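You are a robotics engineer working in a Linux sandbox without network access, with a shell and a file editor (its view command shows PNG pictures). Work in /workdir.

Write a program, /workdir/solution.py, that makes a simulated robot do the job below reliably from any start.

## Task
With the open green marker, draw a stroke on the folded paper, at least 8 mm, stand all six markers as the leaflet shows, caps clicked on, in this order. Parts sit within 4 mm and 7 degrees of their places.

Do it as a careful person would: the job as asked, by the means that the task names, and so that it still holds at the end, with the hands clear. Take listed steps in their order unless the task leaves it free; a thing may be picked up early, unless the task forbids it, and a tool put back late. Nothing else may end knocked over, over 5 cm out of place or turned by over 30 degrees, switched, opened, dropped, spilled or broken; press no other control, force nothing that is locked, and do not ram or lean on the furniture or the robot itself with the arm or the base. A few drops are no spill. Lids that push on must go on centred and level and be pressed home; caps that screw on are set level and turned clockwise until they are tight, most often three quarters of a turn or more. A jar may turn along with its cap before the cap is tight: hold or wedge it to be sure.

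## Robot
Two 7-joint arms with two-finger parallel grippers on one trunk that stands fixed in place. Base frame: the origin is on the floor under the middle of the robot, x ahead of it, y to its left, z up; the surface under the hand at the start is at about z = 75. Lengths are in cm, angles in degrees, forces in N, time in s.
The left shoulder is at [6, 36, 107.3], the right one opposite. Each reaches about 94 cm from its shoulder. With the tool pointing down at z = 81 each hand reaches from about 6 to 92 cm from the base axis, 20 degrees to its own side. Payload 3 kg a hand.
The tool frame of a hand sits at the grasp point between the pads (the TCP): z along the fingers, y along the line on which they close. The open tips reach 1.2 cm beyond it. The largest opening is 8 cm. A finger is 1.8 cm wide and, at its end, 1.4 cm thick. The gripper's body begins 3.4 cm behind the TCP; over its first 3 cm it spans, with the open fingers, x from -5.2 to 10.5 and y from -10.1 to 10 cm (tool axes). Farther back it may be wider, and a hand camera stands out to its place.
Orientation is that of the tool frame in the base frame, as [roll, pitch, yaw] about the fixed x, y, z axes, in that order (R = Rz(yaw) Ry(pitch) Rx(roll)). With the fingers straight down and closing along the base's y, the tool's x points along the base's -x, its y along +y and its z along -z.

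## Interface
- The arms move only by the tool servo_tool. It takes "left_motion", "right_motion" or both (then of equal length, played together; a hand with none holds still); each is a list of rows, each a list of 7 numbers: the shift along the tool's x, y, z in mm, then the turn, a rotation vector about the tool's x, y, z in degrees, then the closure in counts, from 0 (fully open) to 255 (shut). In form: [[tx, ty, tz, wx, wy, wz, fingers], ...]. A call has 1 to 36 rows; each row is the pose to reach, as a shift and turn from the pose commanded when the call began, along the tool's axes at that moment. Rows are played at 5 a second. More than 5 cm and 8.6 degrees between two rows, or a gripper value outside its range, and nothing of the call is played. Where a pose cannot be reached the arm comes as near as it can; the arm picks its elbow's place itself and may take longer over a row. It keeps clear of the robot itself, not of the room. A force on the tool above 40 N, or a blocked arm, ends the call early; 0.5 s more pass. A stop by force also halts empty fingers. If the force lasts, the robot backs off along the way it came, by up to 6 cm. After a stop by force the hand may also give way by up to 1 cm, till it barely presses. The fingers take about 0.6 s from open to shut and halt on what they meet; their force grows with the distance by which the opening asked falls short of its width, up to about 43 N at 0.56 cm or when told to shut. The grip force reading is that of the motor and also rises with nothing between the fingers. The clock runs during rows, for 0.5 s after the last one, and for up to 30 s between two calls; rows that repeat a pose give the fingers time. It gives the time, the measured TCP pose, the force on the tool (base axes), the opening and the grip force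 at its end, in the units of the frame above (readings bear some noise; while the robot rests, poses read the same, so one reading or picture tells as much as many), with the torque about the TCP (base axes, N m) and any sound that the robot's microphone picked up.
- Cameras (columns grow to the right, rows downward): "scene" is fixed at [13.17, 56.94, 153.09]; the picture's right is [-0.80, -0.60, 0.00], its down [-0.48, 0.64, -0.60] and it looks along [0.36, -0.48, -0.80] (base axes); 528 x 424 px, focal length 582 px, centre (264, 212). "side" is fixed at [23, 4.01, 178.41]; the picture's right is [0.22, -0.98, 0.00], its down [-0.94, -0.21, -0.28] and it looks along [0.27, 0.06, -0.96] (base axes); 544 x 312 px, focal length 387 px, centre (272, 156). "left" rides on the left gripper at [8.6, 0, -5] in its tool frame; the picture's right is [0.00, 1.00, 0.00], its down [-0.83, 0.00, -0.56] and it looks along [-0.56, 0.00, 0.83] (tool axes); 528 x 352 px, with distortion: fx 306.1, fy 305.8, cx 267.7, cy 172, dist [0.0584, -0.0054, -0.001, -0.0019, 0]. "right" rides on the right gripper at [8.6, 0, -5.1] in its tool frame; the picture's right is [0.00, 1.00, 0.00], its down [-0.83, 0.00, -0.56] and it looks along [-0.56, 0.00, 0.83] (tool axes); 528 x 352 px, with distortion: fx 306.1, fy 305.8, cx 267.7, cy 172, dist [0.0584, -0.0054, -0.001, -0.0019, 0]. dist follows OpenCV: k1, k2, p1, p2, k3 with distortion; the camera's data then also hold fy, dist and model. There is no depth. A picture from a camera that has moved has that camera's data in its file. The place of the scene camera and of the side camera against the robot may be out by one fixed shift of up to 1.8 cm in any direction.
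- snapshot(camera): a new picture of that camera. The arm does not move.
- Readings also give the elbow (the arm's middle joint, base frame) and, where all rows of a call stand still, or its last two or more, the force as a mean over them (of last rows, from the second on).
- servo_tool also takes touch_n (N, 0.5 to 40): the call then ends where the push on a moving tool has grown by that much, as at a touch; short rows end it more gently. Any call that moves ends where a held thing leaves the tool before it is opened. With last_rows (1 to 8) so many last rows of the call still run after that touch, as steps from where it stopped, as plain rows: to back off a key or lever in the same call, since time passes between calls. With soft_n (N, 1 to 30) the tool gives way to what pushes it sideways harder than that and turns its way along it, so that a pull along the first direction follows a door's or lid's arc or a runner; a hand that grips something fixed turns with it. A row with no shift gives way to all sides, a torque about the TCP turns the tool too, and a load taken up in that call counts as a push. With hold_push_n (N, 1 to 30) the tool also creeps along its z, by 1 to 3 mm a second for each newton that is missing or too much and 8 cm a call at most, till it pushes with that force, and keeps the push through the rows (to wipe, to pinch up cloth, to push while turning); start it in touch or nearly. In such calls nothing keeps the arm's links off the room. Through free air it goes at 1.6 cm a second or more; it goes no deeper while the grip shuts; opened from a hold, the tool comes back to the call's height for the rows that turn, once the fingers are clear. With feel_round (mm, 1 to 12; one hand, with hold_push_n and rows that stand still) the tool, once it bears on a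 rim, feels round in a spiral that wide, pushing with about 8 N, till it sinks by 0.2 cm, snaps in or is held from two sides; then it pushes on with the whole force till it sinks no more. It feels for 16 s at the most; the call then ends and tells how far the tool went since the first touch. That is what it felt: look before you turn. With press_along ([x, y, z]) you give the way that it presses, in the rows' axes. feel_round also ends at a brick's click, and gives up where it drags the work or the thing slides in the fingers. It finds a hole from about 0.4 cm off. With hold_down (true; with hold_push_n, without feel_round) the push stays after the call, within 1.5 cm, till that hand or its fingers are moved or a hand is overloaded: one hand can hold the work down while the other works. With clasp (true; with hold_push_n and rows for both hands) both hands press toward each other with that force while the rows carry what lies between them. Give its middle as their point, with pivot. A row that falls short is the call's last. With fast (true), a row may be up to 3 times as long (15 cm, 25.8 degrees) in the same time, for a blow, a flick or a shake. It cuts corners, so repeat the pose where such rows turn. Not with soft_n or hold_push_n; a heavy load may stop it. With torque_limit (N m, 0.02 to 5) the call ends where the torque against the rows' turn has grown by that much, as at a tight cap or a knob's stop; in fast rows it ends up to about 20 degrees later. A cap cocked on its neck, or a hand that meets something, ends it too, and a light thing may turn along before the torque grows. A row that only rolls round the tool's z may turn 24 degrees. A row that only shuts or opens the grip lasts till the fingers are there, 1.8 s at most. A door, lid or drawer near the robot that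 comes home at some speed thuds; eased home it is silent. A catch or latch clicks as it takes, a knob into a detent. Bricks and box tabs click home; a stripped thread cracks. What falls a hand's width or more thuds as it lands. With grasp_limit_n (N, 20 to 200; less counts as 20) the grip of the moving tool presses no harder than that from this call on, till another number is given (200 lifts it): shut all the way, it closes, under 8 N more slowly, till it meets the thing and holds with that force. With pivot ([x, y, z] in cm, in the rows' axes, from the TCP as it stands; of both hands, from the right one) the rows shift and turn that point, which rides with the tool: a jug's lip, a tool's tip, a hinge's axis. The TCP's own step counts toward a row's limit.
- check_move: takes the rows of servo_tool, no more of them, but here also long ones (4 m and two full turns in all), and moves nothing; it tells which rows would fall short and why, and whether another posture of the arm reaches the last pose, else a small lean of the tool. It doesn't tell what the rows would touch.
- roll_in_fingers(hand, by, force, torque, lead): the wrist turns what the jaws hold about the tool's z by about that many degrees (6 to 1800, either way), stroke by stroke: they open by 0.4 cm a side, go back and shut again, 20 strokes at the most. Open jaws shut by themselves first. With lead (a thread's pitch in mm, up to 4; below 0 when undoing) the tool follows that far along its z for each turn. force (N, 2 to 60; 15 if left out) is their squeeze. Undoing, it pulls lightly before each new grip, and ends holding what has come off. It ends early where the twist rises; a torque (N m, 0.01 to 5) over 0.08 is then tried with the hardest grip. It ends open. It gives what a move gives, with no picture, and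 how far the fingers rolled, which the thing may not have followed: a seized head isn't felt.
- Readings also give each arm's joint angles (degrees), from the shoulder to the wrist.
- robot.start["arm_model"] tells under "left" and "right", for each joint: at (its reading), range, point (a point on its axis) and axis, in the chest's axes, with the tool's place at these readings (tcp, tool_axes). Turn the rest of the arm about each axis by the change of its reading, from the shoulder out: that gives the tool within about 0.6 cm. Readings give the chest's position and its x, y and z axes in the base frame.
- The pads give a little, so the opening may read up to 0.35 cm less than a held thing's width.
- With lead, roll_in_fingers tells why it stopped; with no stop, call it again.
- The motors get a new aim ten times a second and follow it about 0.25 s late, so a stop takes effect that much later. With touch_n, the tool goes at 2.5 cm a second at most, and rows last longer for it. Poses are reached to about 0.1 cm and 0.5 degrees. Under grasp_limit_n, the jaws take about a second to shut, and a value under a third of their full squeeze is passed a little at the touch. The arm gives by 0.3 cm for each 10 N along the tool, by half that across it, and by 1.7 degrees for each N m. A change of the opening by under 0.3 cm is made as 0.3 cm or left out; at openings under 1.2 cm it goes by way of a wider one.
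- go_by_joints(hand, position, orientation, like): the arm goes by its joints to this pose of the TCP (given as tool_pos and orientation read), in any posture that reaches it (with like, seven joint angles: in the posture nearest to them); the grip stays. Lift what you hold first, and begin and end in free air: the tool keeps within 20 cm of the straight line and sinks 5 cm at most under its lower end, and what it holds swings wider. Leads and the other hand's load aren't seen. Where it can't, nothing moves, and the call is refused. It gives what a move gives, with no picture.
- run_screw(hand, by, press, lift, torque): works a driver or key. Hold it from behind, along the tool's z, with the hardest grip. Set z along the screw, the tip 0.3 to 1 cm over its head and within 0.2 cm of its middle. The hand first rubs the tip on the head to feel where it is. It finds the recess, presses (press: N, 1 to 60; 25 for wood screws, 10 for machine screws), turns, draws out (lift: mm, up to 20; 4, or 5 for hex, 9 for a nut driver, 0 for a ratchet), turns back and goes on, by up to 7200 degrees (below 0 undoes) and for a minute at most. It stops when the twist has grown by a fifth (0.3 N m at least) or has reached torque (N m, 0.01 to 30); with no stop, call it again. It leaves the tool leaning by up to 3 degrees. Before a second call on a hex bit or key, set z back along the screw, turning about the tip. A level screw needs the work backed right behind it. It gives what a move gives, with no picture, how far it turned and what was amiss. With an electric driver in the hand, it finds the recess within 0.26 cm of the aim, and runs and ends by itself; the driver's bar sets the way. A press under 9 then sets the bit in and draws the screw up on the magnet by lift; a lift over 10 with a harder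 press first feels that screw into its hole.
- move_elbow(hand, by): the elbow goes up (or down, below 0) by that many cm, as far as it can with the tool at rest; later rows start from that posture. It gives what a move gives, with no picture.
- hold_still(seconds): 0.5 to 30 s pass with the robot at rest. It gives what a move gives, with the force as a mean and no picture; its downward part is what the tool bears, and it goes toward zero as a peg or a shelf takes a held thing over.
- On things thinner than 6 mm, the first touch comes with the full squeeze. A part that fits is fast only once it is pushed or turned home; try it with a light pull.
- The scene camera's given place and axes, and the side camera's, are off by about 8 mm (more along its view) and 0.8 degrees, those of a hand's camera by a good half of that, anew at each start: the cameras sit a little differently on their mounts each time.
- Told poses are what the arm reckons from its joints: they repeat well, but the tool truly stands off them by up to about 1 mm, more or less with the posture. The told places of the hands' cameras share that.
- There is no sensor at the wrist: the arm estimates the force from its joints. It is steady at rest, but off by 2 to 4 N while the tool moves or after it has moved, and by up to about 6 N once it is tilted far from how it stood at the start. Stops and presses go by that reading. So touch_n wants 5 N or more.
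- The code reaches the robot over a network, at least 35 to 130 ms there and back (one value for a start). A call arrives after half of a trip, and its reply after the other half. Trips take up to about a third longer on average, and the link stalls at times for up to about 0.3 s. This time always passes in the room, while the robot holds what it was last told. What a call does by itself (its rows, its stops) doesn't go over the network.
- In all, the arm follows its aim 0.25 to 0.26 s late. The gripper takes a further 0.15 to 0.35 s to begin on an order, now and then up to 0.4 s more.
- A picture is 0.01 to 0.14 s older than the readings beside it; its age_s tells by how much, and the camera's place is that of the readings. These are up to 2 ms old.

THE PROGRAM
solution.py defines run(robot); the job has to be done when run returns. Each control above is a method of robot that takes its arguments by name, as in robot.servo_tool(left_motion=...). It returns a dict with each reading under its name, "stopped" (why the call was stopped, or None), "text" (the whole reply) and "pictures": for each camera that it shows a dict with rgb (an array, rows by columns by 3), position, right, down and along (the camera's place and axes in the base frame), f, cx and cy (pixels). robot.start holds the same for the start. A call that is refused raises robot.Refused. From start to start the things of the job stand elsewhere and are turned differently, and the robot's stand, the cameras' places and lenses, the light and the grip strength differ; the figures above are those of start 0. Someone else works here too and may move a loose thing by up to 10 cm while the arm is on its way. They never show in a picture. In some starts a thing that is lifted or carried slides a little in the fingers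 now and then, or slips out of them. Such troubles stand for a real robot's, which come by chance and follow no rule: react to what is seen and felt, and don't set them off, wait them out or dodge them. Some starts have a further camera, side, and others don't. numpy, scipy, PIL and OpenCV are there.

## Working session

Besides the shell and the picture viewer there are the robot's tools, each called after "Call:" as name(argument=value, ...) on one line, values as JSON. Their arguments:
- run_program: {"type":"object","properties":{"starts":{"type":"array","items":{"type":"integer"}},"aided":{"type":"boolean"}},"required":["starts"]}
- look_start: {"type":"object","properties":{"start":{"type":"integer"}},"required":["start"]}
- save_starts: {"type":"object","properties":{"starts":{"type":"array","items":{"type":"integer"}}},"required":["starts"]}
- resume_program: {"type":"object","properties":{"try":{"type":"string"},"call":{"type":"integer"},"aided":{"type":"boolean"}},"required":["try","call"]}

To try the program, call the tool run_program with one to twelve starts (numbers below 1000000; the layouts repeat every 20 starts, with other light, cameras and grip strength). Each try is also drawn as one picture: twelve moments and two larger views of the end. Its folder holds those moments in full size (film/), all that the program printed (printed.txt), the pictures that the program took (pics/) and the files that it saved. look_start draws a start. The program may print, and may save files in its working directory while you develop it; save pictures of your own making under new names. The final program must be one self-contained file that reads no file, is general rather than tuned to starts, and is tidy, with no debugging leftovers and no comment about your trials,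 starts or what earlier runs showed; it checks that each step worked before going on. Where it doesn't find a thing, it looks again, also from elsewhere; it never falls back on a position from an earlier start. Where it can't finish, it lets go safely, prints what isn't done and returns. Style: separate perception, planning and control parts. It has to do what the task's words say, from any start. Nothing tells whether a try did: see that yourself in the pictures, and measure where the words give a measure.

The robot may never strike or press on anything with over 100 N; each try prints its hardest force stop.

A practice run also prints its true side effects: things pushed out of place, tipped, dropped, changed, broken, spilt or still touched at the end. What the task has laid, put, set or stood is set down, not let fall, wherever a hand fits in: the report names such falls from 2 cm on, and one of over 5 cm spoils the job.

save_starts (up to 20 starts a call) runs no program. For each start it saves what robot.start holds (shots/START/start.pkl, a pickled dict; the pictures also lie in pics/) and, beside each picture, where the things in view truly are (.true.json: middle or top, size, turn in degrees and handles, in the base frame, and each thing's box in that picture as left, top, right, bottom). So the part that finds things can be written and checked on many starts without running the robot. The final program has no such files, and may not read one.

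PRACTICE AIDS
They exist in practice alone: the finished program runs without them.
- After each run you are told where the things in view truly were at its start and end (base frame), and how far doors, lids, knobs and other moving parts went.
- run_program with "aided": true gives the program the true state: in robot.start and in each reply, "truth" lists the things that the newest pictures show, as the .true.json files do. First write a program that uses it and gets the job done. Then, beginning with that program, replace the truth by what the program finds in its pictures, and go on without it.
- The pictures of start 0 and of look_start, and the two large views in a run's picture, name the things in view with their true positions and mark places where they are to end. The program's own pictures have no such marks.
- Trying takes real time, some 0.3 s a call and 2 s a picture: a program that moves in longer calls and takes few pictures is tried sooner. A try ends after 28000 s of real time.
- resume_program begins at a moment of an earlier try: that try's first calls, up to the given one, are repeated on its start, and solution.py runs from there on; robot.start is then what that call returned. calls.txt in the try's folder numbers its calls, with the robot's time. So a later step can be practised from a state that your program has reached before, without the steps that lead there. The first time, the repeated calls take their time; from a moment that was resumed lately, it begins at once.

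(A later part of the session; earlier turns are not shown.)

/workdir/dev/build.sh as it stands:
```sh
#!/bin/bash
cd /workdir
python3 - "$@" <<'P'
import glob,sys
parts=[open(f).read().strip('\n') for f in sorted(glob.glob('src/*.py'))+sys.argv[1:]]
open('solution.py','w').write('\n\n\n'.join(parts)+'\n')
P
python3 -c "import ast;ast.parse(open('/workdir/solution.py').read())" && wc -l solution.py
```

```bash
cd /workdir && cat src/22_parts.py; cat dev/rep.py; cat dev/lib.py; cat dev/ed.py
```

```text
# ---- Markers and caps ----

# Radius over the distance from the foot. Between the two ends of BARREL a marker is white.
BARREL = (1.6, 10.0)
BODY = [(0.0, 0.0), (0.01, 0.7), (0.1, 0.8), (BARREL[0], 0.8), (BARREL[1], 0.8), (11.0, 0.8), (11.1, 0.7)]
PROFILE = {"open": np.array(BODY + [(11.11, 0.55), (12.1, 0.55), (12.99, 0.3), (13.0, 0.22),
                                    (13.4, 0.21), (13.68, 0.13), (13.79, 0.05), (13.8, 0.0)]),
           "capped": np.array(BODY + [(11.11, 0.81), (14.35, 0.81), (14.49, 0.66), (14.5, 0.0)]),
           "cap": np.array([(0.0, 0.0), (0.01, 0.8), (3.25, 0.81), (3.39, 0.66), (3.4, 0.0)])}


def meets_colour(kind, eye, points):
    """Which rays from the eye through the points first meet a part where it is coloured, in its frame."""
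    (s, r), (ds, dr) = PROFILE[kind][:-1].T, np.diff(PROFILE[kind], axis=0).T
    ray = points - eye
    base, gain = r + (eye[2] - s) * dr / ds, ray[:, 2:] * dr / ds
    a = (ray[:, :2] ** 2).sum(1, keepdims=True) - gain ** 2
    b = (ray[:, :2] @ eye[:2])[:, None] - base * gain
    square = b * b - a * (eye[:2] @ eye[:2] - base ** 2)
    t = (np.array([-1, 1])[:, None, None] * np.sqrt(np.maximum(square, 0)) - b) / a
    along = eye[2] + t * ray[:, 2:]
    first = np.where((square >= 0) & (t > 0) & (along >= s) & (along <= s + ds), t, 99).min((0, 2))
    along = eye[2] + first * ray[:, 2]
    return (first < 99) & ((kind == "cap") | (along < BARREL[0]) | (along > BARREL[1]))


def outline(picture, part, solids=()):
    """Points on the edges of a part's coloured areas, their pixels, and the outward normals there."""
    frame = pose_of(part.foot, axes_along(part.axis))
    eye = apply(inverse(frame), picture.eye)
    pitch = float(np.clip(2.5 / picture.scale(part.centre), 0.07, 0.3))
    points, tangents = [], []
    for (s0, r0), (s1, r1) in zip(PROFILE[part.kind], PROFILE[part.kind][1:]):
        if r0 > 0:
            ring = circle(int(2 * np.pi * r0 / pitch) + 3)
            points.append(r0 * ring + s0 * UP)
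            tangents.append(np.cross(UP, ring))
        cosine = (r0 + (eye[2] - s0) * (r1 - r0) / (s1 - s0)) / max(norm(eye[:2]), 1e-6)
        for sense in (-1, 1) if abs(cosine) < 1 and s1 - s0 > pitch else ():
            out = level(heading(eye) + sense * np.degrees(np.arccos(cosine)))
            line = np.linspace(r0 * out + s0 * UP, r1 * out + s1 * UP, int((s1 - s0) / pitch) + 2)
            points.append(line[1:-1])
            tangents.append(unit(np.diff(line[1:], axis=0)))
    points, tangents = np.vstack(points), np.vstack(tangents)
    sideways = 0.008 * unit(np.cross(tangents, points - eye))
    a, b = (meets_colour(part.kind, eye, points + k * sideways) for k in (-1, 1))
    keep = (a != b) & picture.shows(apply(frame, points), solids)
    pixels, onward, outward = (picture.project(apply(frame, p[keep])) for p in (
        points, points + 0.01 * tangents, points + sideways * np.where(a, 1, -1)[:, None]))
    normals = unit(onward - pixels)[:, ::-1] * [1, -1]
    normals *= np.sign((normals * (outward - pixels)).sum(1))[:, None]
    return apply(frame, points[keep]), pixels, normals


def jog(part, change):
    """A small motion about a part's middle."""
    return pose_of(part.centre) @ small_pose(change) @ pose_of(-part.centre)


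def edge_equations(picture, part, solids, reach):
    """For each point of the outline: how a jog moves it, where its edge is seen, and a weight."""
    points, pixels, normals = outline(picture, part, solids)
    if not len(points):
        return []
    offsets, weights = find_edges(picture, pixels, normals, part.colour, reach, picture.scale(part.centre))
    slopes = np.column_stack([((picture.project(apply(jog(part, step), points)) - pixels) * normals).sum(1)
                              for step in np.eye(6) * 0.01]) / 0.01
    return np.column_stack([slopes, offsets, weights])


def fit_part(pictures, part, prior, solids=(), reach=0.6):
    """Moves a part onto its edges in the pictures. `prior` gives a pose's misfit in standard deviations.

    Returns the part and the share of its outline that was found.
    """
    for reach in np.geomspace(reach, 0.08, 6):
        tables = [edge_equations(picture, part, solids, reach) for picture in pictures]
        tables = [table for table in tables if len(table) >= 8]
        if not tables:
            return part, 0.0
        rows = np.vstack(tables)
        slopes, offsets = rows[:, :6], rows[:, 6]
        weights = rows[:, 7] * np.concatenate([np.full(len(t), 8 / np.sqrt(len(t) + 20)) for t in tables])
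        misfit = prior(part)
        pulls = np.column_stack([prior(part.moved(jog(part, step))) - misfit for step in np.eye(6) * 0.01]) / 0.01
        damping = np.diag([1, 1, 1] + [part.length / 120] * 3) * 0.5 / reach
        change, tolerance = np.zeros(6), 0.6 + 2 * np.median(np.abs(offsets))
        for _ in range(5):
            trust = weights / np.sqrt(1 + ((offsets - slopes @ change) / tolerance) ** 2)
            change = np.linalg.lstsq(np.vstack([slopes * trust[:, None], pulls, damping]),
                                     np.concatenate([offsets * trust, -misfit, np.zeros(6)]), rcond=None)[0]
            tolerance = max(0.6, 0.7 * tolerance)
        part = part.moved(jog(part, change))
    near = 0.9 + 0.03 * max(picture.scale(part.centre) for picture in pictures)
    found = (weights > 0) & (np.abs(offsets - slopes @ change) < near)
    return part, float(np.mean([hits.mean() for hits in np.split(found, np.cumsum([len(t) for t in tables])[:-1])]))


def resting(part, floor, slack=1.0):
    """The prior of a part that lies or stands as this one does, on the floor or a little over it."""
    if part.upright:
        return lambda p: np.array([(p.centre[2] - floor - p.length / 2) / 0.4, *p.axis[:2] / 0.04]) / slack
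    lift = 0.0 if part.kind == "cap" else 0.5
    return lambda p: np.array([(p.centre[2] - floor - lift - RADIUS) / 0.4, p.axis[2] / 0.04]) / slack


def near_to(part):
    """The prior of a part that may have been pushed along the floor."""
    return lambda p: np.concatenate([(p.centre - part.centre) / [0.5, 0.5, 0.05], (p.axis - part.axis) / [0.1, 0.1, 0.01]])


def fit_resting(pictures, starts, floor, solids, slack=1.0, reach=0.6):
    """The best fit of a loose part from several starting poses, and how sure it is."""
    fits = [fit_part(pictures, start, resting(start, floor, slack), solids, reach) for start in starts]
    part, share = max(((part, share * groundedness(part, floor)) for part, share in fits), key=lambda fit: fit[1])
    return part, share * max(solidity(picture, part, solids) for picture in pictures)


def groundedness(part, floor):
    """Less than 1 for a cap that seems to hover, as it does when it is taken together with its shadow."""
    return 1 - 0.4 * float(ramp(part.lowest - floor, 0.4, 1.0)) if part.kind == "cap" else 1.0


def scattered(cap):
    """Starting poses round a cap, which may have been taken together with its shadow."""
    return [cap] + [cap.moved(pose_of(0.45 * level(heading(cap.axis) + yaw))) for yaw in (0, 90, 180, 270)]


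def fit_loose(pictures, guess, floor, solids):
    """A loose part from close pictures, whichever way round fits best."""
    starts = [guess, replace(guess, axis=-guess.axis, centre=guess.at(sum(BARREL) - guess.length / 2))]
    if guess.kind == "cap":
        seen = [part for part, _ in spot_parts(pictures[0], "cap", guess.colour, floor, solids)]
        starts = sum([scattered(part) for part in [guess] + seen if norm(part.centre - guess.centre) < 2.5][:3], [])
    return fit_resting(pictures, starts, floor, solids, 2.0)


def fit_held(picture, tool, held, spread, solids=()):
    """The part between a tool's fingers, in that tool's frame, and the share of its outline found.

    `spread` tells how far it may have slid along itself and across, and turned, in the pads' plane.
    """
    pivot = -held.foot @ held.axis
    axes = np.array([held.axis, np.cross(held.axis, [0, 1, 0]), [0, 1, 0]])

    def prior(part):
        now = part.moved(inverse(tool))
        return np.concatenate([axes @ (now.at(pivot) - held.at(pivot)) / [spread[0], spread[1], 0.08],
                               np.degrees(axes[1:] @ now.axis) / [spread[2], 0.5]])

    best = held, 0.0
    for slide, twist in itertools.product((0, -0.8, 0.8), (0, -10, 10)):
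        start = held.moved(tool @ pose_of(slide * held.axis, turn([0, 1, 0], twist)))
        part, share = fit_part([picture], start, prior, solids, 0.5)
        if share > best[1] + 0.04:
            best = part.moved(inverse(tool)), share
    return best


def fit_standing(pictures, marker, stand, solids):
    """A marker whose foot is in its hole, where it may lean a little, and the share of its outline found."""
    bottom = stand.hole(marker.colour) - HOLE_DEPTH * UP

    def prior(part):
        return np.concatenate([(part.foot - bottom) / [0.08, 0.08, 0.1], part.axis[:2] / 0.02])
    part, share = fit_part(pictures, marker, prior, solids)
    return (part, share) if norm(part.foot - bottom) < 0.4 and angle_between(part.axis, UP) < 5 else (marker, 0.0)


def colour_mass(picture, colour, scale):
    """From 0 to 1 for each pixel: how much it looks like a small thing of that colour."""
    soft = cv2.GaussianBlur(picture.rgb, (0, 0), 1.0)
    if colour != "black":
        return picture.likeness(soft, colour).astype(np.float32)
    bright = cv2.morphologyEx(soft.max(-1) + 2, cv2.MORPH_OPEN, disc(0.45 * scale))
    grey = ramp(np.linalg.norm(chroma_of(soft) - picture.camera.cast - BLACK, axis=-1), 0.45, 0.25)
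    return (grey * ramp(bright / cv2.morphologyEx(bright, cv2.MORPH_CLOSE, disc(1.6 * scale)), 0.7, 0.38)).astype(np.float32)


def solidity(picture, part, solids):
    """Near 0 where a supposed black cap is rather a shadow or a piece of something larger; else 1."""
    if part.name != "black cap":
        return 1.0
    _, pixels, normals = outline(picture, part, solids)
    if len(pixels) < 8:
        return 0.0
    middle = picture.project(part.centre)
    inside = picture.read(middle + np.multiply.outer((0.2, 0.4, 0.6, 0.75, 0.85), pixels - middle))
    outside = picture.read(pixels + np.multiply.outer(1 + np.array([0.4, 0.55]) * picture.scale(part.centre), normals))
    least, usual = (np.median(inside.mean(-1)) + 2) / (np.percentile(outside.mean((0, 2)), [8, 50]) + 2)
    tint = norm(chroma_of(inside.mean((0, 1))) - picture.camera.cast - BLACK)
    return float(ramp(least, 1.05, 0.8) * ramp(usual, 0.58, 0.42) * ramp(tint, 0.24, 0.13))


def stencil(kind):
    """Places (along the axis from the middle, across it) that have a part's colour, and places that don't."""
    if kind == "cap":
        inside = [(a, b) for a in (-1.3, -0.6, 0, 0.6, 1.3) for b in (-0.5, 0, 0.5)]
        outside = [(a, b) for a in (-1.2, 0, 1.2) for b in (-1.3, 1.3)] + [(a, b) for a in (-2.4, 2.4) for b in (-0.4, 0.4)]
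        return [np.array(inside)], [np.array(outside[:6]), np.array(outside[6:])]
    half = LENGTH[kind] / 2
    ends = [np.array([(s - half, b) for s in row for b in (-0.3, 0.3)]) for row in ((0.5, 1.1), (10.5, 11.3, 12.2))]
    return ends, [np.array([(s - half, b) for s in (2.3, 3, 4, 5) for b in (-0.3, 0.3)])]


def lying_guess(picture, mass, seed, kind, colour):
    """The part lying through a coloured spot that suits the colour's mass best, and its score."""
    ways = circle(24)[:12] if kind == "cap" else circle(180)
    back = np.array([-0.5, 0, 0.5]) if kind == "cap" else np.arange(10.4, 13.1, 0.5) - LENGTH[kind] / 2
    centres = seed - back[:, None, None] * ways

    def share(places):
        spots = centres[:, :, None] + places[:, :1] * ways[:, None] + places[:, 1:] * np.cross(UP, ways)[:, None]
        return sample(mass, picture.project(spots)).mean(-1)
    inside, outside = stencil(kind)
    score = np.min([share(p) for p in inside], axis=0) - np.mean([share(p) for p in outside], axis=0)
    i, j = np.unravel_index(score.argmax(), score.shape)
    return Part(kind, colour, centres[i, j], ways[j]), score[i, j]


def spot_parts(picture, kind, colour, floor, solids, dropped=False):
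    """Parts of one kind and colour in a picture, each with the share of its outline found.

    A cap may lie or stand; a marker stands on its foot only if it was dropped.
    """
    height = floor + (0.85 if kind == "cap" else 1.3)
    scale = picture.scale(picture.on_level(picture.middle, height)[0])
    mass = colour_mass(picture, colour, scale)
    smooth = cv2.GaussianBlur(mass, (0, 0), 0.5 * scale)
    peaks = (smooth > 0.35) & (smooth >= cv2.dilate(smooth, np.ones((int(scale) * 2 + 1,) * 2)))
    if not peaks.any():
        return []
    pixels = blobs(peaks, 1)[0]
    seeds = picture.on_level(pixels, height)
    guesses = [lying_guess(picture, mass, seed, kind, colour) for seed in seeds[picture.shows(seeds, solids)]]
    guesses = [part for part, score in sorted(guesses, key=lambda guess: -guess[1])[:9] if score > 0.25]

    def standing(pixel, rise):
        return Part(kind, colour, picture.on_level(pixel, floor + rise)[0] + (LENGTH[kind] / 2 - rise) * UP, UP)
    if kind == "cap":
        guesses += [standing(picture.project(guess.centre), guess.length / 2) for guess in guesses]
    elif dropped:
        strongest = pixels[np.argsort(-sample(smooth, pixels))[:12]]
        guesses += [standing(pixel, rise) for pixel in strongest for rise in (0.8, 11.4, 12.3)]
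    fits = [fit_resting([picture], [guess], floor, solids) for guess in guesses]
    least_room = 0.45 if kind == "cap" else -0.1
    fits = [(part, share * np.sqrt(picture.shows(part.spine, solids).mean()))
            for part, share in fits if all(solid.distance(part.spine).min() > least_room for solid in solids)]
    return sorted(fits, key=lambda fit: -fit[1])


def hollowness(picture, cap, solids=()):
    """Above 0 where the cap's foot looks open or its top shut, below 0 where it is the other way round.

    An open end is darker in its middle than on its rim, and much darker than the cap's side.
    """
    toward = unit(picture.eye - cap.centre)
    facing = toward @ cap.axis
    end = cap.top if facing > 0 else cap.foot
    ring = circle(24) @ axes_along(cap.axis).T
    middle, rim = (end + np.multiply.outer(radii, ring) for radii in ((0.1, 0.18, 0.26, 0.34, 0.42), (0.62, 0.65)))
    if abs(facing) < 0.5 or picture.shows(rim, solids).mean() < 0.9:
        return 0.0
    inner, outer = (np.percentile(uniform_filter1d(picture.read(picture.project(p)).mean((0, 2)), 7, mode="wrap"),
                                  [0, 50]) + 1 for p in (middle, rim))
    flank = cap.spine[:, None] + RADIUS * ring[np.argsort(ring @ toward)[-7:]]
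    side = np.median(picture.read(picture.project(flank)).mean(-1)) + 1
    sunk = np.log(outer / inner).mean() + np.clip(0.45 * (np.log(side / inner[0]) - 1.5), -0.12, 0.6)
    return float(-np.sign(facing) * max(sunk / 0.27 - 1, -1.5))
import sys,re,glob
import numpy as np
for r in sorted(sum([glob.glob(f'/workdir/runs/{a}*') for a in sys.argv[1:]],[])):
    T=open(r+'/debug.txt').read().split('\n');print('==',r.split('/')[-1],T[-2][-20:])
    g=lambda pat:[m for l in T for m in re.findall(pat,l)]
    print(' stroke',g(r'stroke_length (\S+)'),'loose',' '.join(g(r'fit_loose 0?(\S+)')),'| pre',' '.join(g(r' pre .*\] 0?(\S+)')))
    print(' standing',' '.join(g(r'fit_standing 0?(\S+)')),'| slid',' '.join(a[:3]+b[0]+c for a,b,c in g(r'own <(\w+) (\w+).*> 0?(\S+) True')))
    print(' hollow',' '.join('%.1f'%float(x) for x in g(r'hollowness (\S+)') if float(x)))
    F=[];last=None
    for i,l in enumerate(T):
        if 'heard' in l:F.append(l.split('heard:')[1].strip()+':'+(re.findall(r'F \[.*? *(\S+) *\]',T[i+1]) or ['-'])[0])
    print(' heard',' '.join(F),'| in',' '.join(b+('' if a=='0 0 0' else '*') for a,b in g(r' in \((.*?)\) (\S+)')),'| touches',len(g('changed by as much as was asked')),'| find_stand',len(g('> find_stand')),'lay',len(g('> lay_down')))
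    for l in T:
        if re.search('FAULT|SETBACK|REFUSED|Traceback|Error|press_home',l) or ('  ..' in l and 'as much as was asked' not in l and 'snap' not in l):print('  ',l[:210])
import glob,pickle,sys,time
from PIL import Image
for _f in sorted(glob.glob('/workdir/src/*.py')): exec(compile(open(_f).read(),_f,'exec'))
np.set_printoptions(precision=2,suppress=True,linewidth=200)
def load(f):
    L=pickle.load(open(f,'rb'));cams={}
    for h in HANDS:
        M=np.mean([inverse(d['tool'])@told_pose(d['pic']) for d in L if d['cam']==h],0)
        cams[h]=Camera(pose_of(M[:3,3],Rotation.from_matrix(M[:3,:3]).as_matrix()))
    for d in L:d['P']=Picture(d['pic'],cams[d['cam']],d['opening'])
    return L,cams
def cal(L,cams,v=0):
    S={}
    for h in HANDS:
        st=spot_stand([d for d in L if d['cam']==h][0]['P'],80.1)
        ds=[d for d in L if d['cam']==h and d['name'][:3] in('cal','ove')]
        s=[(d['P'],sight_dots(d['P'],st,slack=1.8)) for d in ds]
        cams[h].fix,st,e=calibrate(st,[x for x in s if len(x[1])>=3]);cams[h].cast=colour_cast([d['P'] for d in ds],st)
        n=[len(x[1]) for x in s]
        s=[(d['P'],sight_dots(d['P'],st)) for d in ds]
        cams[h].fix,st,e=calibrate(st,[x for x in s if len(x[1])>=3]);S[h]=st
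        if v:print(h,st.order==COLOURS,''.join(map(str,n)),''.join(str(len(x[1])) for x in s),'err %.3f'%e,st.pose[:3,3]-L[0]['truth']['marker stand']['centre']-[0,0,2.1],round(st.yaw,2),cams[h].fix[:3,3],Rotation.from_matrix(cams[h].fix[:3,:3]).as_rotvec(degrees=True),cams[h].cast)
    return S
def tparts(T):
    o={}
    for n,t in T.items():
        w=n.split()
        if w[0] in('open','capped','loose'):
            p=Part({'loose':'cap'}.get(w[0],w[0]),w[1],np.array(t['centre']),level(t['yaw']+90) if t['tilt']>45 else UP);o[p.name]=p
    return o
def overlay(P,part,solids=(),size=300,gain=None,pad=14):
    pts,pix,nrm=outline(P,part,solids)
    if not len(pix):return np.zeros((size,size,3),'uint8')
    c=(pix.min(0)+pix.max(0))/2;h=np.ptp(pix,axis=0).max()/2+pad;k=size/2/h
    im=cv2.warpAffine(P.rgb,np.array([[k,0,size/2-k*c[0]],[0,k,size/2-k*c[1]]]),(size,size),flags=cv2.INTER_CUBIC)
    im=np.ascontiguousarray((255*(im.clip(0)/np.percentile(im,99)).clip(0,1)**.7).astype('uint8'))
    for p in pix:cv2.circle(im,tuple(((p-c)*k+size/2).round().astype(int).tolist()),1 if size>350 else 0,(255,255,0),-1)
    return im
def sheet(ims,out='/tmp/a.png',cols=6):
    ims=list(ims)+[ims[0]*0]*(-len(ims)%cols)
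    Image.fromarray(np.vstack([np.hstack(ims[i:i+cols]) for i in range(0,len(ims),cols)])).save(out)
def label(im,t):
    cv2.putText(im,t,(3,12),0,.4,(0,255,255),1);return im
def load2(r):
    D=pickle.load(open(f'/workdir/runs/{r}/log2.pkl','rb'));cams={h:Camera(**c) for h,c in D['cams'].items()}
    for d in D['pics']:
        d['P']=Picture(d['pic'],cams[d['cam']],d['opening']);d['held']=d['held'] and Part(**d['held']);d['parts']={n:Part(**p) for n,p in d['parts'].items()}
        d['W']=World(floor=d['floor'],stand=None if d['stand'] is None else Stand(d['stand'],COLOURS),parts=d['parts'])
        if 'leaflet' in d:
            W=d['W'];W.leaflet=d['leaflet'] and Solid(**d['leaflet']);W.board=d['board'];W.paper=d['paper'] and Paper(**d['paper']);W.cradles={n:[Solid(**x) for x in c] for n,c in d['cradles'].items()};d['start']=D['start']
    return D['pics']
class St:
    held={h:None for h in HANDS}
    def __init__(s,j=None):s.j=j
    def joints(s,h):return s.j[h] if s.j else np.array([0,-10,0,125,0,60,0.])
    def opening(s,h):return 8.
def show(P,part=None,k=1,solids=(),barrel=True,reach=.1):
    im=cv2.resize(P.rgb,None,fx=k,fy=k,interpolation=cv2.INTER_CUBIC);im=np.ascontiguousarray((255*(im.clip(0)/np.percentile(im,99)).clip(0,1)**.7).astype('uint8'))
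    if part is not None:
        pts,pix,nrm=outline(P,part,solids);t=edge_equations(P,part,solids,reach)
        for p,n,r in zip(pix,nrm,t):
            cv2.circle(im,tuple(((p+.5)*k-.5).round().astype(int).tolist()),1 if k>1.5 else 0,(255,255,0),-1)
            if r[7] and k>1.5:cv2.circle(im,tuple(((p+r[6]*n+.5)*k-.5).round().astype(int).tolist()),1,(255,0,255),-1)
    return im
def sub(f,a,b):
    s=open('/workdir/src/'+f).read();assert s.count(a)>=1,(f,a);open('/workdir/src/'+f,'w').write(s.replace(a,b))
def between(f,a,b,new):
    s=open('/workdir/src/'+f).read();i=s.index(a);j=s.index(b,i) if b else len(s);open('/workdir/src/'+f,'w').write(s[:i]+new+s[j:])
```

```bash
cd /workdir && cp -r src /tmp/src_015 && dev/build.sh dev/hook.py dev/faults.py
```

```text
2263 solution.py
```

Call:
run_program(starts=[21,24,26,29,33,37], aided=true)

```text
start 21: the program ran to its end; ended at 1329 s after 816 calls; force stops 0; side effects: none; picture: runs/015_start21/film.png
truly, at the start (base frame, cm): open green marker middle [42.4, 12.0, 77.5], turned -90.0 degrees; folded paper middle [42.0, -8.9, 76.0], its own corners [[35.7, -5.3, 75.9], [35.7, -12.4, 76.1], [48.1, -12.7, 76.1], [48.1, -5.0, 75.9]], 40% lying open; open black marker middle [42.4, 17.5, 77.5], turned -90.0 degrees; open blue marker middle [42.4, -41.0, 77.5], turned -90.0 degrees; open red marker middle [42.4, -35.5, 77.5], turned -90.0 degrees; open orange marker middle [42.4, 23.0, 77.5], turned -90.0 degrees; capped purple marker middle [42.7, -30.0, 77.5], turned -90.0 degrees; loose black cap middle [47.9, -27.1, 76.7], turned -78.0 degrees; loose blue cap middle [56.7, 24.1, 76.7], turned -30.0 degrees; loose red cap middle [59.7, 11.8, 76.7], turned -18.0 degrees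; loose green cap middle [55.2, -32.1, 76.7], turned -4.0 degrees; loose orange cap middle [57.7, -43.5, 76.7], turned -15.0 degrees; marker stand middle [58.0, -9.0, 78.0], turned -90.0 degrees; trying board middle [49.0, -9.0, 76.3], turned -90.0 degrees; marker stand leaflet middle [79.6, -2.1, 88.3], turned -93.0 degrees
truly, at the end (base frame, cm): open green marker middle [58.6, -11.3, 84.0], turned -90.0 degrees; folded paper middle [41.7, -8.8, 76.0], its own corners [[36.0, -4.2, 75.9], [35.0, -11.3, 76.1], [47.2, -13.5, 76.1], [48.3, -5.9, 75.9]], 39% lying open; open black marker middle [58.6, 2.2, 84.0], turned -90.0 degrees; open blue marker middle [58.6, -2.3, 84.0], turned -134.0 degrees; open red marker middle [58.6, -6.8, 84.0], turned -90.0 degrees; open orange marker middle [58.5, -15.8, 84.0], turned -158.0 degrees; capped purple marker middle [58.6, -20.3, 84.3], turned -96.0 degrees; loose black cap middle [58.6, 2.2, 89.9], turned -14.0 degrees; loose blue cap middle [58.6, -2.3, 89.9], turned 165.0 degrees; loose red cap middle [58.6, -6.8, 89.9], turned 165.0 degrees; loose green cap middle [58.6, -11.3, 89.9], turned -165.0 degrees; loose orange cap middle [58.5, -15.8, 89.9], turned -165.0 degrees; small whiteboard middle [68.5, 45.0, 75.4], turned -87.0 degrees
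truly, parts that move: top desk drawer slides from 0 (shut) to 340 (open) mm: 0 at the start, 0 to 0 on the way, 0 at the end
Setback: the green marker is no longer where it was
Setback: the paper is no longer where it was
Setback: fault
Setback: fault
Setback: fault
The stroke is drawn and all six markers stand capped.

start 24: the program ran to its end; ended at 1392 s after 853 calls; force stops 4, the hardest at 113 N; side effects: none; picture: runs/015_start24/film.png
truly, at the start (base frame, cm): open green marker middle [57.4, 17.0, 77.5], turned -90.0 degrees; folded paper middle [57.0, -3.9, 76.0], its own corners [[50.7, -0.3, 75.9], [50.7, -7.4, 76.1], [63.1, -7.7, 76.1], [63.1, -0.1, 75.9]], 40% lying open; open black marker middle [57.4, 22.5, 77.5], turned -90.0 degrees; open blue marker middle [57.4, -36.0, 77.5], turned -90.0 degrees; open red marker middle [57.4, -30.5, 77.5], turned -90.0 degrees; open orange marker middle [57.4, 28.0, 77.5], turned -90.0 degrees; capped purple marker middle [57.7, -25.0, 77.5], turned -90.0 degrees; loose black cap middle [68.3, -28.9, 76.7], turned -82.0 degrees; loose blue cap middle [69.5, 20.2, 76.7], turned 47.0 degrees; loose red cap middle [70.4, 12.4, 76.7], turned -21.0 degrees; loose green cap middle [66.6, -34.0, 76.7], turned -83.0 degrees; loose orange cap middle [75.6, -39.0, 76.7], turned -21.0 degrees; marker stand middle [73.0, -4.0, 78.0], turned -90.0 degrees; trying board middle [64.0, -4.0, 76.3], turned -90.0 degrees; marker stand leaflet middle [95.4, 7.5, 88.3], turned -84.0 degrees; small whiteboard middle [83.5, 50.0, 75.4], turned -87.0 degrees
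truly, at the end (base frame, cm): open green marker middle [74.6, -6.2, 84.0], turned -89.0 degrees; folded paper middle [57.0, -3.9, 76.0], its own corners [[50.7, -0.3, 75.9], [50.7, -7.4, 76.1], [63.1, -7.7, 76.1], [63.1, 0.0, 75.9]], 40% lying open; open black marker middle [73.9, 7.2, 84.0], turned -87.0 degrees; open blue marker middle [74.2, 2.7, 84.0], turned -75.0 degrees; open red marker middle [74.4, -1.7, 84.0], turned -88.0 degrees; open orange marker middle [74.7, -10.7, 84.0], turned -87.0 degrees; capped purple marker middle [75.0, -15.2, 84.3], turned -110.0 degrees; loose black cap middle [73.9, 7.2, 89.9], turned 146.0 degrees; loose blue cap middle [74.2, 2.7, 89.9], turned -162.0 degrees; loose red cap middle [74.4, -1.7, 89.9], turned -162.0 degrees; loose green cap middle [74.6, -6.2, 89.9], turned 166.0 degrees; loose orange cap middle [74.7, -10.7, 89.9], turned 154.0 degrees
truly, parts that move: left cabinet drawer slides from 0 (shut) to 330 (open) mm: 0 at the start, 0 to 0 on the way, 0 at the end
Setback: the marker left no stroke
Setback: fault
Setback: the green marker is no longer where it was
Setback: fault
Setback: fault
The stroke is drawn and all six markers stand capped.

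start 26: the program ran to its end; ended at 1343 s after 818 calls; force stops 0; side effects: none; picture: runs/015_start26/film.png
truly, at the start (base frame, cm): open green marker middle [42.4, 22.0, 77.5], turned -90.0 degrees; folded paper middle [42.0, 1.1, 76.0], its own corners [[35.7, 4.7, 75.9], [35.7, -2.4, 76.1], [48.1, -2.7, 76.1], [48.1, 5.0, 75.9]], 40% lying open; open black marker middle [42.4, 27.5, 77.5], turned -90.0 degrees; open blue marker middle [42.4, -31.0, 77.5], turned -90.0 degrees; open red marker middle [42.4, -25.5, 77.5], turned -90.0 degrees; open orange marker middle [42.4, 33.0, 77.5], turned -90.0 degrees; capped purple marker middle [42.8, -20.0, 77.5], turned -90.0 degrees; loose black cap middle [50.8, -14.9, 76.7], turned 82.0 degrees; loose blue cap middle [55.9, 34.3, 76.7], turned -58.0 degrees; loose red cap middle [57.8, 20.8, 76.7], turned -22.0 degrees; loose green cap middle [59.7, -27.7, 76.7], turned -91.0 degrees; loose orange cap middle [52.0, -32.2, 76.7], turned -16.0 degrees; marker stand middle [58.0, 1.0, 78.0], turned -90.0 degrees; trying board middle [49.0, 1.0, 76.3], turned -90.0 degrees; marker stand leaflet middle [78.7, 13.4, 88.3], turned -85.0 degrees
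truly, at the end (base frame, cm): open green marker middle [58.7, -1.2, 84.0], turned -90.0 degrees; folded paper middle [42.0, 1.1, 76.0], its own corners [[35.7, 4.7, 75.9], [35.7, -2.4, 76.1], [48.1, -2.7, 76.1], [48.1, 5.0, 75.9]], 40% lying open; open black marker middle [58.6, 12.3, 84.0], turned -95.0 degrees; open blue marker middle [58.7, 7.8, 84.0], turned -90.0 degrees; open red marker middle [58.7, 3.3, 84.0], turned -90.0 degrees; open orange marker middle [58.6, -5.7, 84.0], turned -90.0 degrees; capped purple marker middle [58.7, -10.2, 84.3], turned 43.0 degrees; loose black cap middle [58.6, 12.3, 89.9], turned -175.0 degrees; loose blue cap middle [58.7, 7.8, 89.9], turned 168.0 degrees; loose red cap middle [58.7, 3.3, 89.9], turned 166.0 degrees; loose green cap middle [58.7, -1.2, 89.9], turned 40.0 degrees; loose orange cap middle [58.6, -5.7, 89.9], turned -165.0 degrees
Setback: the green marker is no longer where it was
Setback: fault
Setback: fault
Setback: fault
The stroke is drawn and all six markers stand capped.

start 29: the program ran to its end; ended at 1270 s after 782 calls; force stops 0; side effects: none; picture: runs/015_start29/film.png
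truly, at the start (base frame, cm): open green marker middle [57.4, 17.0, 77.5], turned -90.0 degrees; folded paper middle [57.0, -3.9, 76.0], its own corners [[50.7, -0.3, 75.9], [50.7, -7.4, 76.1], [63.1, -7.7, 76.1], [63.1, -0.1, 75.9]], 40% lying open; open black marker middle [57.4, 22.5, 77.5], turned -90.0 degrees; open blue marker middle [57.4, -36.0, 77.5], turned -90.0 degrees; open red marker middle [57.4, -30.5, 77.5], turned -90.0 degrees; open orange marker middle [57.4, 28.0, 77.5], turned -90.0 degrees; capped purple marker middle [57.7, -25.0, 77.5], turned -90.0 degrees; loose black cap middle [64.7, -17.4, 76.7], turned -83.0 degrees; loose blue cap middle [73.6, 24.6, 76.7], turned -74.0 degrees; loose red cap middle [76.2, 20.7, 76.7], turned 42.0 degrees; loose green cap middle [75.0, -29.9, 76.7], turned -61.0 degrees; loose orange cap middle [69.3, -35.7, 76.7], turned 34.0 degrees; trying board middle [64.0, -4.0, 76.3], turned -90.0 degrees; marker stand middle [73.0, -4.0, 78.0], turned -90.0 degrees
truly, at the end (base frame, cm): open green marker middle [73.6, -6.3, 84.0], turned -91.0 degrees; folded paper middle [57.0, -3.9, 76.0], its own corners [[50.6, -0.3, 75.9], [50.7, -7.4, 76.1], [63.1, -7.7, 76.1], [63.0, -0.1, 75.9]], 40% lying open; open black marker middle [73.6, 7.2, 84.0], turned -90.0 degrees; open blue marker middle [73.5, 2.7, 84.0], turned -90.0 degrees; open red marker middle [73.6, -1.8, 84.0], turned -90.0 degrees; open orange marker middle [73.7, -10.8, 84.0], turned -90.0 degrees; capped purple marker middle [73.6, -15.3, 84.3], turned 79.0 degrees; loose black cap middle [73.6, 7.2, 89.9], turned 166.0 degrees; loose blue cap middle [73.5, 2.7, 89.9], turned 167.0 degrees; loose red cap middle [73.6, -1.8, 89.9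], turned 149.0 degrees; loose green cap middle [73.6, -6.3, 89.9], turned 164.0 degrees; loose orange cap middle [73.7, -10.8, 89.9], turned -172.0 degrees
truly, parts that move: plus key slides from 0 (shut) to 2 (open) mm: -0 at the start, -0 to -0 on the way, -0 at the end
Setback: the paper is no longer where it was
Setback: fault
Setback: fault
Setback: fault
The stroke is drawn and all six markers stand capped.

start 33: the program ran to its end; ended at 229 s after 157 calls; force stops 0; side effects: none; picture: runs/015_start33/film.png
truly, at the start (base frame, cm): open green marker middle [42.4, 17.0, 77.5], turned -90.0 degrees; folded paper middle [42.0, -3.9, 76.0], its own corners [[35.7, -0.3, 75.9], [35.7, -7.4, 76.1], [48.1, -7.7, 76.1], [48.1, 0.0, 75.9]], 40% lying open; open black marker middle [42.4, 22.5, 77.5], turned -90.0 degrees; open blue marker middle [42.4, -36.0, 77.5], turned -90.0 degrees; open red marker middle [42.4, -30.5, 77.5], turned -90.0 degrees; open orange marker middle [42.4, 28.0, 77.5], turned -90.0 degrees; capped purple marker middle [42.7, -25.0, 77.5], turned -90.0 degrees; loose black cap middle [58.1, -21.5, 76.7], turned -69.0 degrees; loose blue cap middle [59.0, 25.0, 76.7], turned -82.0 degrees; loose red cap middle [56.0, 21.1, 76.7], turned 35.0 degrees; loose green cap middle [60.0, -30.5, 76.7], turned -42.0 degrees; loose orange cap middle [53.9, -38.9, 76.7], turned -1.0 degrees; marker stand middle [58.0, -4.0, 78.0], turned -90.0 degrees; trying board middle [49.0, -4.0, 76.3], turned -90.0 degrees
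truly, at the end (base frame, cm): open green marker middle [36.2, 24.5, 76.7], turned 92.0 degrees; folded paper middle [42.0, -3.9, 76.0], its own corners [[35.7, -0.3, 75.9], [35.7, -7.4, 76.1], [48.1, -7.7, 76.1], [48.1, 0.0, 75.9]], 40% lying open; open black marker middle [42.4, 22.5, 77.5], turned -90.0 degrees; open blue marker middle [42.4, -36.0, 77.5], turned -90.0 degrees; open red marker middle [42.4, -30.5, 77.5], turned -90.0 degrees; open orange marker middle [42.4, 28.0, 77.5], turned -90.0 degrees; capped purple marker middle [42.7, -25.0, 77.5], turned -90.0 degrees; loose black cap middle [58.1, -21.5, 76.7], turned -69.0 degrees; loose blue cap middle [59.0, 25.0, 76.7], turned -82.0 degrees; loose red cap middle [56.0, 21.1, 76.7], turned 35.0 degrees; loose green cap middle [60.0, -30.5, 76.7], turned -42.0 degrees; loose orange cap middle [53.9, -38.9, 76.7], turned -1.0 degrees
Setback: fault
Setback: the green marker is no longer where it was
Setback: there is no way to the green marker
Setback: there is no way to the green marker
Not done: the stroke, the markers, the caps

start 37: the program ran to its end; ended at 1255 s after 798 calls; force stops 0; side effects: none; picture: runs/015_start37/film.png
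truly, at the start (base frame, cm): open green marker middle [52.4, 12.0, 77.5], turned -90.0 degrees; folded paper middle [52.0, -8.9, 76.0], its own corners [[45.7, -5.3, 75.9], [45.7, -12.4, 76.1], [58.1, -12.7, 76.1], [58.1, -5.0, 75.9]], 40% lying open; open black marker middle [52.4, 17.5, 77.5], turned -90.0 degrees; open blue marker middle [52.4, -41.0, 77.5], turned -90.0 degrees; open red marker middle [52.4, -35.5, 77.5], turned -90.0 degrees; open orange marker middle [52.4, 23.0, 77.5], turned -90.0 degrees; capped purple marker middle [52.7, -30.0, 77.5], turned -90.0 degrees; loose black cap middle [59.9, -22.5, 76.7], turned 57.0 degrees; loose blue cap middle [64.6, 20.1, 76.7], turned -23.0 degrees; loose red cap middle [71.1, 9.0, 76.7], turned -40.0 degrees; loose green cap middle [69.5, -34.2, 76.7], turned -59.0 degrees; loose orange cap middle [70.2, -40.7, 76.7], turned 11.0 degrees; marker stand middle [68.0, -9.0, 78.0], turned -90.0 degrees; marker stand leaflet middle [88.8, 0.3, 88.3], turned -86.0 degrees; trying board middle [59.0, -9.0, 76.3], turned -90.0 degrees
truly, at the end (base frame, cm): open green marker middle [68.6, -11.3, 84.0], turned -80.0 degrees; folded paper middle [51.3, -8.7, 76.0], its own corners [[45.0, -5.2, 75.9], [45.1, -12.3, 76.1], [57.5, -12.4, 76.1], [57.3, -4.7, 75.9]], 38% lying open; open black marker middle [68.5, 2.2, 84.0], turned -90.0 degrees; open blue marker middle [68.5, -2.3, 84.0], turned -91.0 degrees; open red marker middle [68.6, -6.9, 84.0], turned -91.0 degrees; open orange marker middle [68.5, -15.8, 84.0], turned -90.0 degrees; capped purple marker middle [68.6, -20.3, 84.3], turned -96.0 degrees; loose black cap middle [68.5, 2.2, 89.9], turned -166.0 degrees; loose blue cap middle [68.5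, -2.3, 89.9], turned -159.0 degrees; loose red cap middle [68.6, -6.9, 89.9], turned 168.0 degrees; loose green cap middle [68.6, -11.3, 89.9], turned -170.0 degrees; loose orange cap middle [68.5, -15.8, 89.9], turned -170.0 degrees
truly, parts that move: top desk drawer slides from 0 (shut) to 340 (open) mm: 0 at the start, 0 to 0 on the way, 0 at the end
Setback: fault
Setback: fault
Setback: the orange cap is no longer where it was
The stroke is drawn and all six markers stand capped.
```

```bash
cd /workdir && python3 dev/rep.py 015_start24 015_start33 | cut -c1-260 | head -70
```

```text
== 015_start24 176 end real 1509.79
 stroke ['0.00', '0.00', '0.00', '0.00', '2.16'] loose .92 .78 .72 .98 .95 .99 .94 .82 .91 .84 .93 .90 .89 .94 .97 .85 | pre .87 .00 .93 .87 .90 .93 .85 .89 .89 .66 .82 .77 .94 .98 1.00 1.00
 standing .97 .96 .99 .99 .96 1.00 .96 .92 .96 1.00 .96 .85 1.00 .86 .99 .97 .95 .91 .88 .96 .84 1.00 | slid grem.21 blum.17 purm.16
 hollow -1.4 -7.0 1.5 -1.5 -5.2 1.5 5.0 1.5 1.5 1.5 1.5 -1.0 -6.0 1.4
 heard snap:9.8 snap:15.4 snap:19.8 snap:19.1 snap:15.9 | in 0.06 0.04 0.04 0.08 0.05 0.10 0.12 0.10 0.04 0.13 -0.00 | touches 5 | find_stand 5 lay 1
     83  115.8 p23 FAULT paper [ 5.68 -2.15  0.  ]
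     92  129.9 p24   .. servo_tool stopped in row 2 (left hand): the force on the tool passed its limit at 113 N (the readings are from after the stop); the commanded pose is now the measured one
     99  144.0 p25   .. servo_tool stopped in row 16 (left hand): the force on the tool passed its limit at 83 N (the readings are from after the stop); the commanded pose is now the measured one
    106  157.8 p26   .. servo_tool stopped in row 16 (left hand): the force on the tool passed its limit at 100 N (the readings are from after the stop); the commanded pose is now the measured one
    113  172.4 p27   .. servo_tool stopped in row 15 (left hand): the force on the tool passed its limit at 108 N (the readings are from after the stop); the commanded pose is now the measured one
    120  184.8 p28 SETBACK draw the marker left no stroke
    150  240.9 p33 FAULT drop <green marker [59.6  13.24 89.16] [-0.066, 0.028, 0.997]>
    152  244.6 p33 SETBACK bring fault
    164  259.8 p36 FAULT part green marker [3.2  0.62 0.  ]
    170  270.9 p37 SETBACK take the green marker is no longer where it was
    296  485.8 p66 FAULT drop <blue marker [59.14 -9.94 86.7 ] [0.571, 0.277, 0.773]>
    298  489.7 p66 SETBACK bring fault
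    355  588.6 p76 FAULT drop <blue marker [60.28  2.16 89.18] [0.002, 0.001, 1.0]>
    357  592.3 p76 SETBACK bring fault
    513  849.7 p108 FAULT stand [ 3.24 -1.36  0.  ]
== 015_start33  p37 end real 204.52
 stroke [] loose .94 .92 .91 .87 .89 | pre .90 .03
 standing  | slid 
 hollow 
 heard  | in  | touches 0 | find_stand 3 lay 0
     88  118.8 p24 FAULT drop <green marker [42.35 23.03 81.44] [1.0, -0.004, 0.001]>
     90  122.8 p24 SETBACK draw fault
    119  171.1 p30 FAULT part green marker [ 0.41 -3.97  0.  ]
    124  181.9 p31 SETBACK take the green marker is no longer where it was
    138  204.1 p34 REFUSED go_by_joints it found no way there; nothing moved
    140  205.4 p34 REFUSED go_by_joints it found no way there; nothing moved
    141  205.4 p34 REFUSED go_by_joints it found no way there; nothing moved
    142  205.4 p34 REFUSED go_by_joints it found no way there; nothing moved
    142  205.4 p34 SETBACK take there is no way to the green marker
    155  225.6 p37 SETBACK take there is no way to the green marker
```

```bash
cd /workdir && awk '$1>=80 && $1<=150' runs/015_start24/debug.txt | cut -c1-230; echo; awk '$1>=124' runs/015_start33/debug.txt | cut -c1-230; grep -n "" runs/015_start24/calls.txt | sed -n 86,100p | cut -c1-330
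```

```text
  80  111.6 p22 > find_paper right
  83  115.8 p23 FAULT paper [ 5.68 -2.15  0.  ]
  90  126.6 p24     fit_held 0.82
  90  126.6 p24   own <green marker [-0.42  0.04  0.06] [0.992, 0.006, -0.129]> 0.08 False
  90  126.6 p24 hold green marker [-0.62  0.    0.06] lean 4.9 side 0.0 w 1.47 err [-0.1  -0.01  0.01] tilt 122.2/122 yaw -0/0.0
  90  126.6 p24     is_paper True
  92  129.9 p24   .. servo_tool stopped in row 2 (left hand): the force on the tool passed its limit at 113 N (the readings are from after the stop); the commanded pose is now the measured one
  93  130.6 p24   .. servo_tool stopped in row 1 (left hand): the force on the tool changed by as much as was asked; the commanded pose now lies on the row's line, as far along as the tool got
  93  130.6 p24 pen [64.19 -6.18 77.96] [-0.5  1.5  2.2]
  94  133.8 p24 pen [61.99 -6.22 77.9 ] [1.5 0.9 0.7]
  98  139.6 p25     fit_held 0.86
  98  139.6 p25   own <green marker [-0.42  0.04  0.06] [0.992, 0.004, -0.128]> 0.07 False
  98  139.6 p25 hold green marker [-0.62  0.    0.06] lean 4.9 side 0.0 w 1.47 err [-0.14 -0.03 -0.02] tilt 122.1/122 yaw -0/0.0
  98  139.6 p25     stroke_length 0.00
  99  144.0 p25   .. servo_tool stopped in row 16 (left hand): the force on the tool passed its limit at 83 N (the readings are from after the stop); the commanded pose is now the measured one
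 100  144.8 p25   .. servo_tool stopped in row 1 (left hand): the force on the tool changed by as much as was asked; the commanded pose now lies on the row's line, as far along as the tool got
 100  144.8 p25 pen [64.18 -6.16 78.  ] [-0.1  0.1 -1.1]
 101  148.0 p25 pen [61.91 -6.15 77.99] [ 0.5  0.9 -0.5]
 105  153.6 p26     fit_held 0.85
 105  153.6 p26   own <green marker [-0.44  0.04  0.06] [0.992, 0.004, -0.124]> 0.07 False
 105  153.6 p26 hold green marker [-0.62  0.    0.06] lean 4.9 side 0.0 w 1.47 err [-0.05  0.02 -0.04] tilt 121.9/122 yaw -0/0.0
 105  153.6 p26     stroke_length 0.00
 106  157.8 p26   .. servo_tool stopped in row 16 (left hand): the force on the tool passed its limit at 100 N (the readings are from after the stop); the commanded pose is now the measured one
 107  159.2 p26   .. servo_tool stopped in row 4 (left hand): the force on the tool changed by as much as was asked; the commanded pose now lies on the row's line, as far along as the tool got
 107  159.2 p26 pen [64.25 -5.94 77.91] [-0.1  1.5  0.4]
 108  162.4 p26 pen [62.   -5.93 77.83] [ 0.6 -0.1 -1.2]
 112  168.0 p27     fit_held 0.85
 112  168.0 p27   own <green marker [-0.42  0.04  0.06] [0.992, 0.004, -0.129]> 0.07 False
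 112  168.0 p27 hold green marker [-0.62  0.    0.06] lean 4.9 side 0.0 w 1.47 err [-0.1  -0.   -0.06] tilt 122.0/122 yaw 0/0.0
 112  168.0 p27     stroke_length 0.00
 113  172.4 p27   .. servo_tool stopped in row 15 (left hand): the force on the tool passed its limit at 108 N (the readings are from after the stop); the commanded pose is now the measured one
 114  174.4 p27   .. servo_tool stopped in row 4 (left hand): the force on the tool changed by as much as was asked; the commanded pose now lies on the row's line, as far along as the tool got
 115  175.8 p27   .. servo_tool stopped in row 4 (left hand): the force on the tool changed by as much as was asked; the commanded pose now lies on the row's line, as far along as the tool got
 115  175.8 p27 pen [64.07 -6.17 77.75] [-1.6 -1.8  2.1]
 116  179.2 p27 pen [61.78 -6.12 77.62] [ 0.2 -0.5 -1. ]
 120  184.8 p28     fit_held 0.81
 120  184.8 p28   own <green marker [-0.43  0.04  0.06] [0.992, 0.003, -0.127]> 0.07 False
 120  184.8 p28 hold green marker [-0.62  0.    0.06] lean 4.9 side 0.0 w 1.47 err [-0.09 -0.02 -0.02] tilt 121.9/122 yaw 0/0.0
 120  184.8 p28     stroke_length 0.00
 120  184.8 p28 SETBACK draw the marker left no stroke
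 122  188.7 p28 > draw
 123  191.7 p28 > find_paper right
 131  203.3 p30     fit_held 0.79
 131  203.3 p30   own <green marker [-0.41  0.04  0.06] [0.992, 0.004, -0.13]> 0.07 False
 131  203.3 p30 hold green marker [-0.62  0.    0.06] lean 4.9 side 0.0 w 1.47 err [-0.09 -0.04 -0.05] tilt 122.0/122 yaw -0/0.0
 131  203.3 p30     is_paper True
 134  210.0 p30 pen [58.07 -4.01 75.94] [0.5 0.  3.2]
 135  213.1 p30 pen [55.83 -3.99 75.83] [ 1.   0.  -0.2]
 139  218.7 p31     fit_held 0.86
 139  218.7 p31   own <green marker [-0.45  0.03  0.07] [0.99, 0.004, -0.14]> 0.08 False
 139  218.7 p31 hold green marker [-0.62  0.    0.06] lean 4.9 side 0.0 w 1.47 err [-0.15 -0.   -0.05] tilt 122.3/121 yaw 0/0.0
 139  218.7 p31     stroke_length 2.16
 141  222.6 p31 > stand_marker green
 141  222.6 p31 > bring left
 145  228.9 p32     fit_held 0.87
 145  228.9 p32   own <green marker [-0.47  0.03  0.06] [0.991, 0.004, -0.137]> 0.09 False
 145  228.9 p32 hold green marker [-0.62  0.    0.06] lean 4.9 side 0.0 w 1.47 err [ 0.11  0.02 -0.12] tilt 0.3/1 yaw -15/0.0
 148  234.0 p33     fit_held 0.93
 148  234.0 p33   side <green marker [-0.64 -0.05 -0.11] [0.995, 0.005, -0.103]>
 148  234.0 p33     fit_held 0.94
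 148  234.0 p33 hold green marker [-0.53  0.03 -0.07] lean 5.9 side 0.0 w 1.47 err [-0.01 -0.01 -0.01] tilt 0.7/1 yaw -171/0.0
 148  234.0 p33     stand_change [ 0.89  0.01 -0.    2.39]
 150  240.9 p33 FAULT drop <green marker [59.6  13.24 89.16] [-0.066, 0.028, 0.997]>

 124  181.9 p31 pre green marker [0.01 0.1  0.  ] 0.03
 124  181.9 p31 SETBACK take the green marker is no longer where it was
 125  183.8 p31 > draw
 125  183.8 p31 > find green marker
 135  197.6 p34     fit_loose 0.87
 135  197.6 p34 inspect <green marker [36.13 24.57 76.7 ] [0.999, 0.039, 0.013]> -> <green marker [36.17 24.53 76.66] [0.999, 0.038, -0.0]> err [-0.03  0.03 -0.04] tilt 90.0/90 yaw 2/182.0
 135  197.6 p34 > take <green marker [36.17 24.53 76.66] [0.999, 0.038, -0.0]> left G(<green marker [3.95 0.   0.35] [0.996, 0.0, -0.087]> open 3.3 cost 4.6)
 138  204.1 p34 REFUSED go_by_joints it found no way there; nothing moved
 140  205.4 p34 REFUSED go_by_joints it found no way there; nothing moved
 141  205.4 p34 REFUSED go_by_joints it found no way there; nothing moved
 142  205.4 p34 REFUSED go_by_joints it found no way there; nothing moved
 142  205.4 p34 SETBACK take there is no way to the green marker
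 145  209.9 p34 > draw
 145  209.9 p34 > find green marker
 154  221.4 p37     fit_loose 0.89
 154  221.4 p37 inspect <green marker [36.13 24.59 76.81] [0.999, 0.044, 0.005]> -> <green marker [36.18 24.53 76.68] [0.999, 0.039, -0.0]> err [-0.02  0.03 -0.02] tilt 90.0/90 yaw 2/182.0
 154  221.4 p37 > take <green marker [36.18 24.53 76.68] [0.999, 0.039, -0.0]> left G(<green marker [ 3.94 -0.    0.33] [0.996, -0.0, -0.087]> open 3.3 cost 4.5)
 155  225.6 p37 SETBACK take there is no way to the green marker
 157  229.1 p37 end real 204.52
86:86 122.4 s go_by_joints
87:87 124.0 s go_by_joints
88:88 125.6 s servo_tool
89:89 126.6 s hold_still
90:90 126.7 s snapshot
91:91 128.9 s servo_tool
92:92 129.9 s servo_tool
93:93 130.6 s servo_tool
94:94 133.8 s servo_tool
95:95 135.5 s servo_tool
96:96 138.5 s servo_tool
97:97 139.6 s hold_still
98:98 139.6 s snapshot
99:99 144.0 s servo_tool
100:100 144.8 s servo_tool
```

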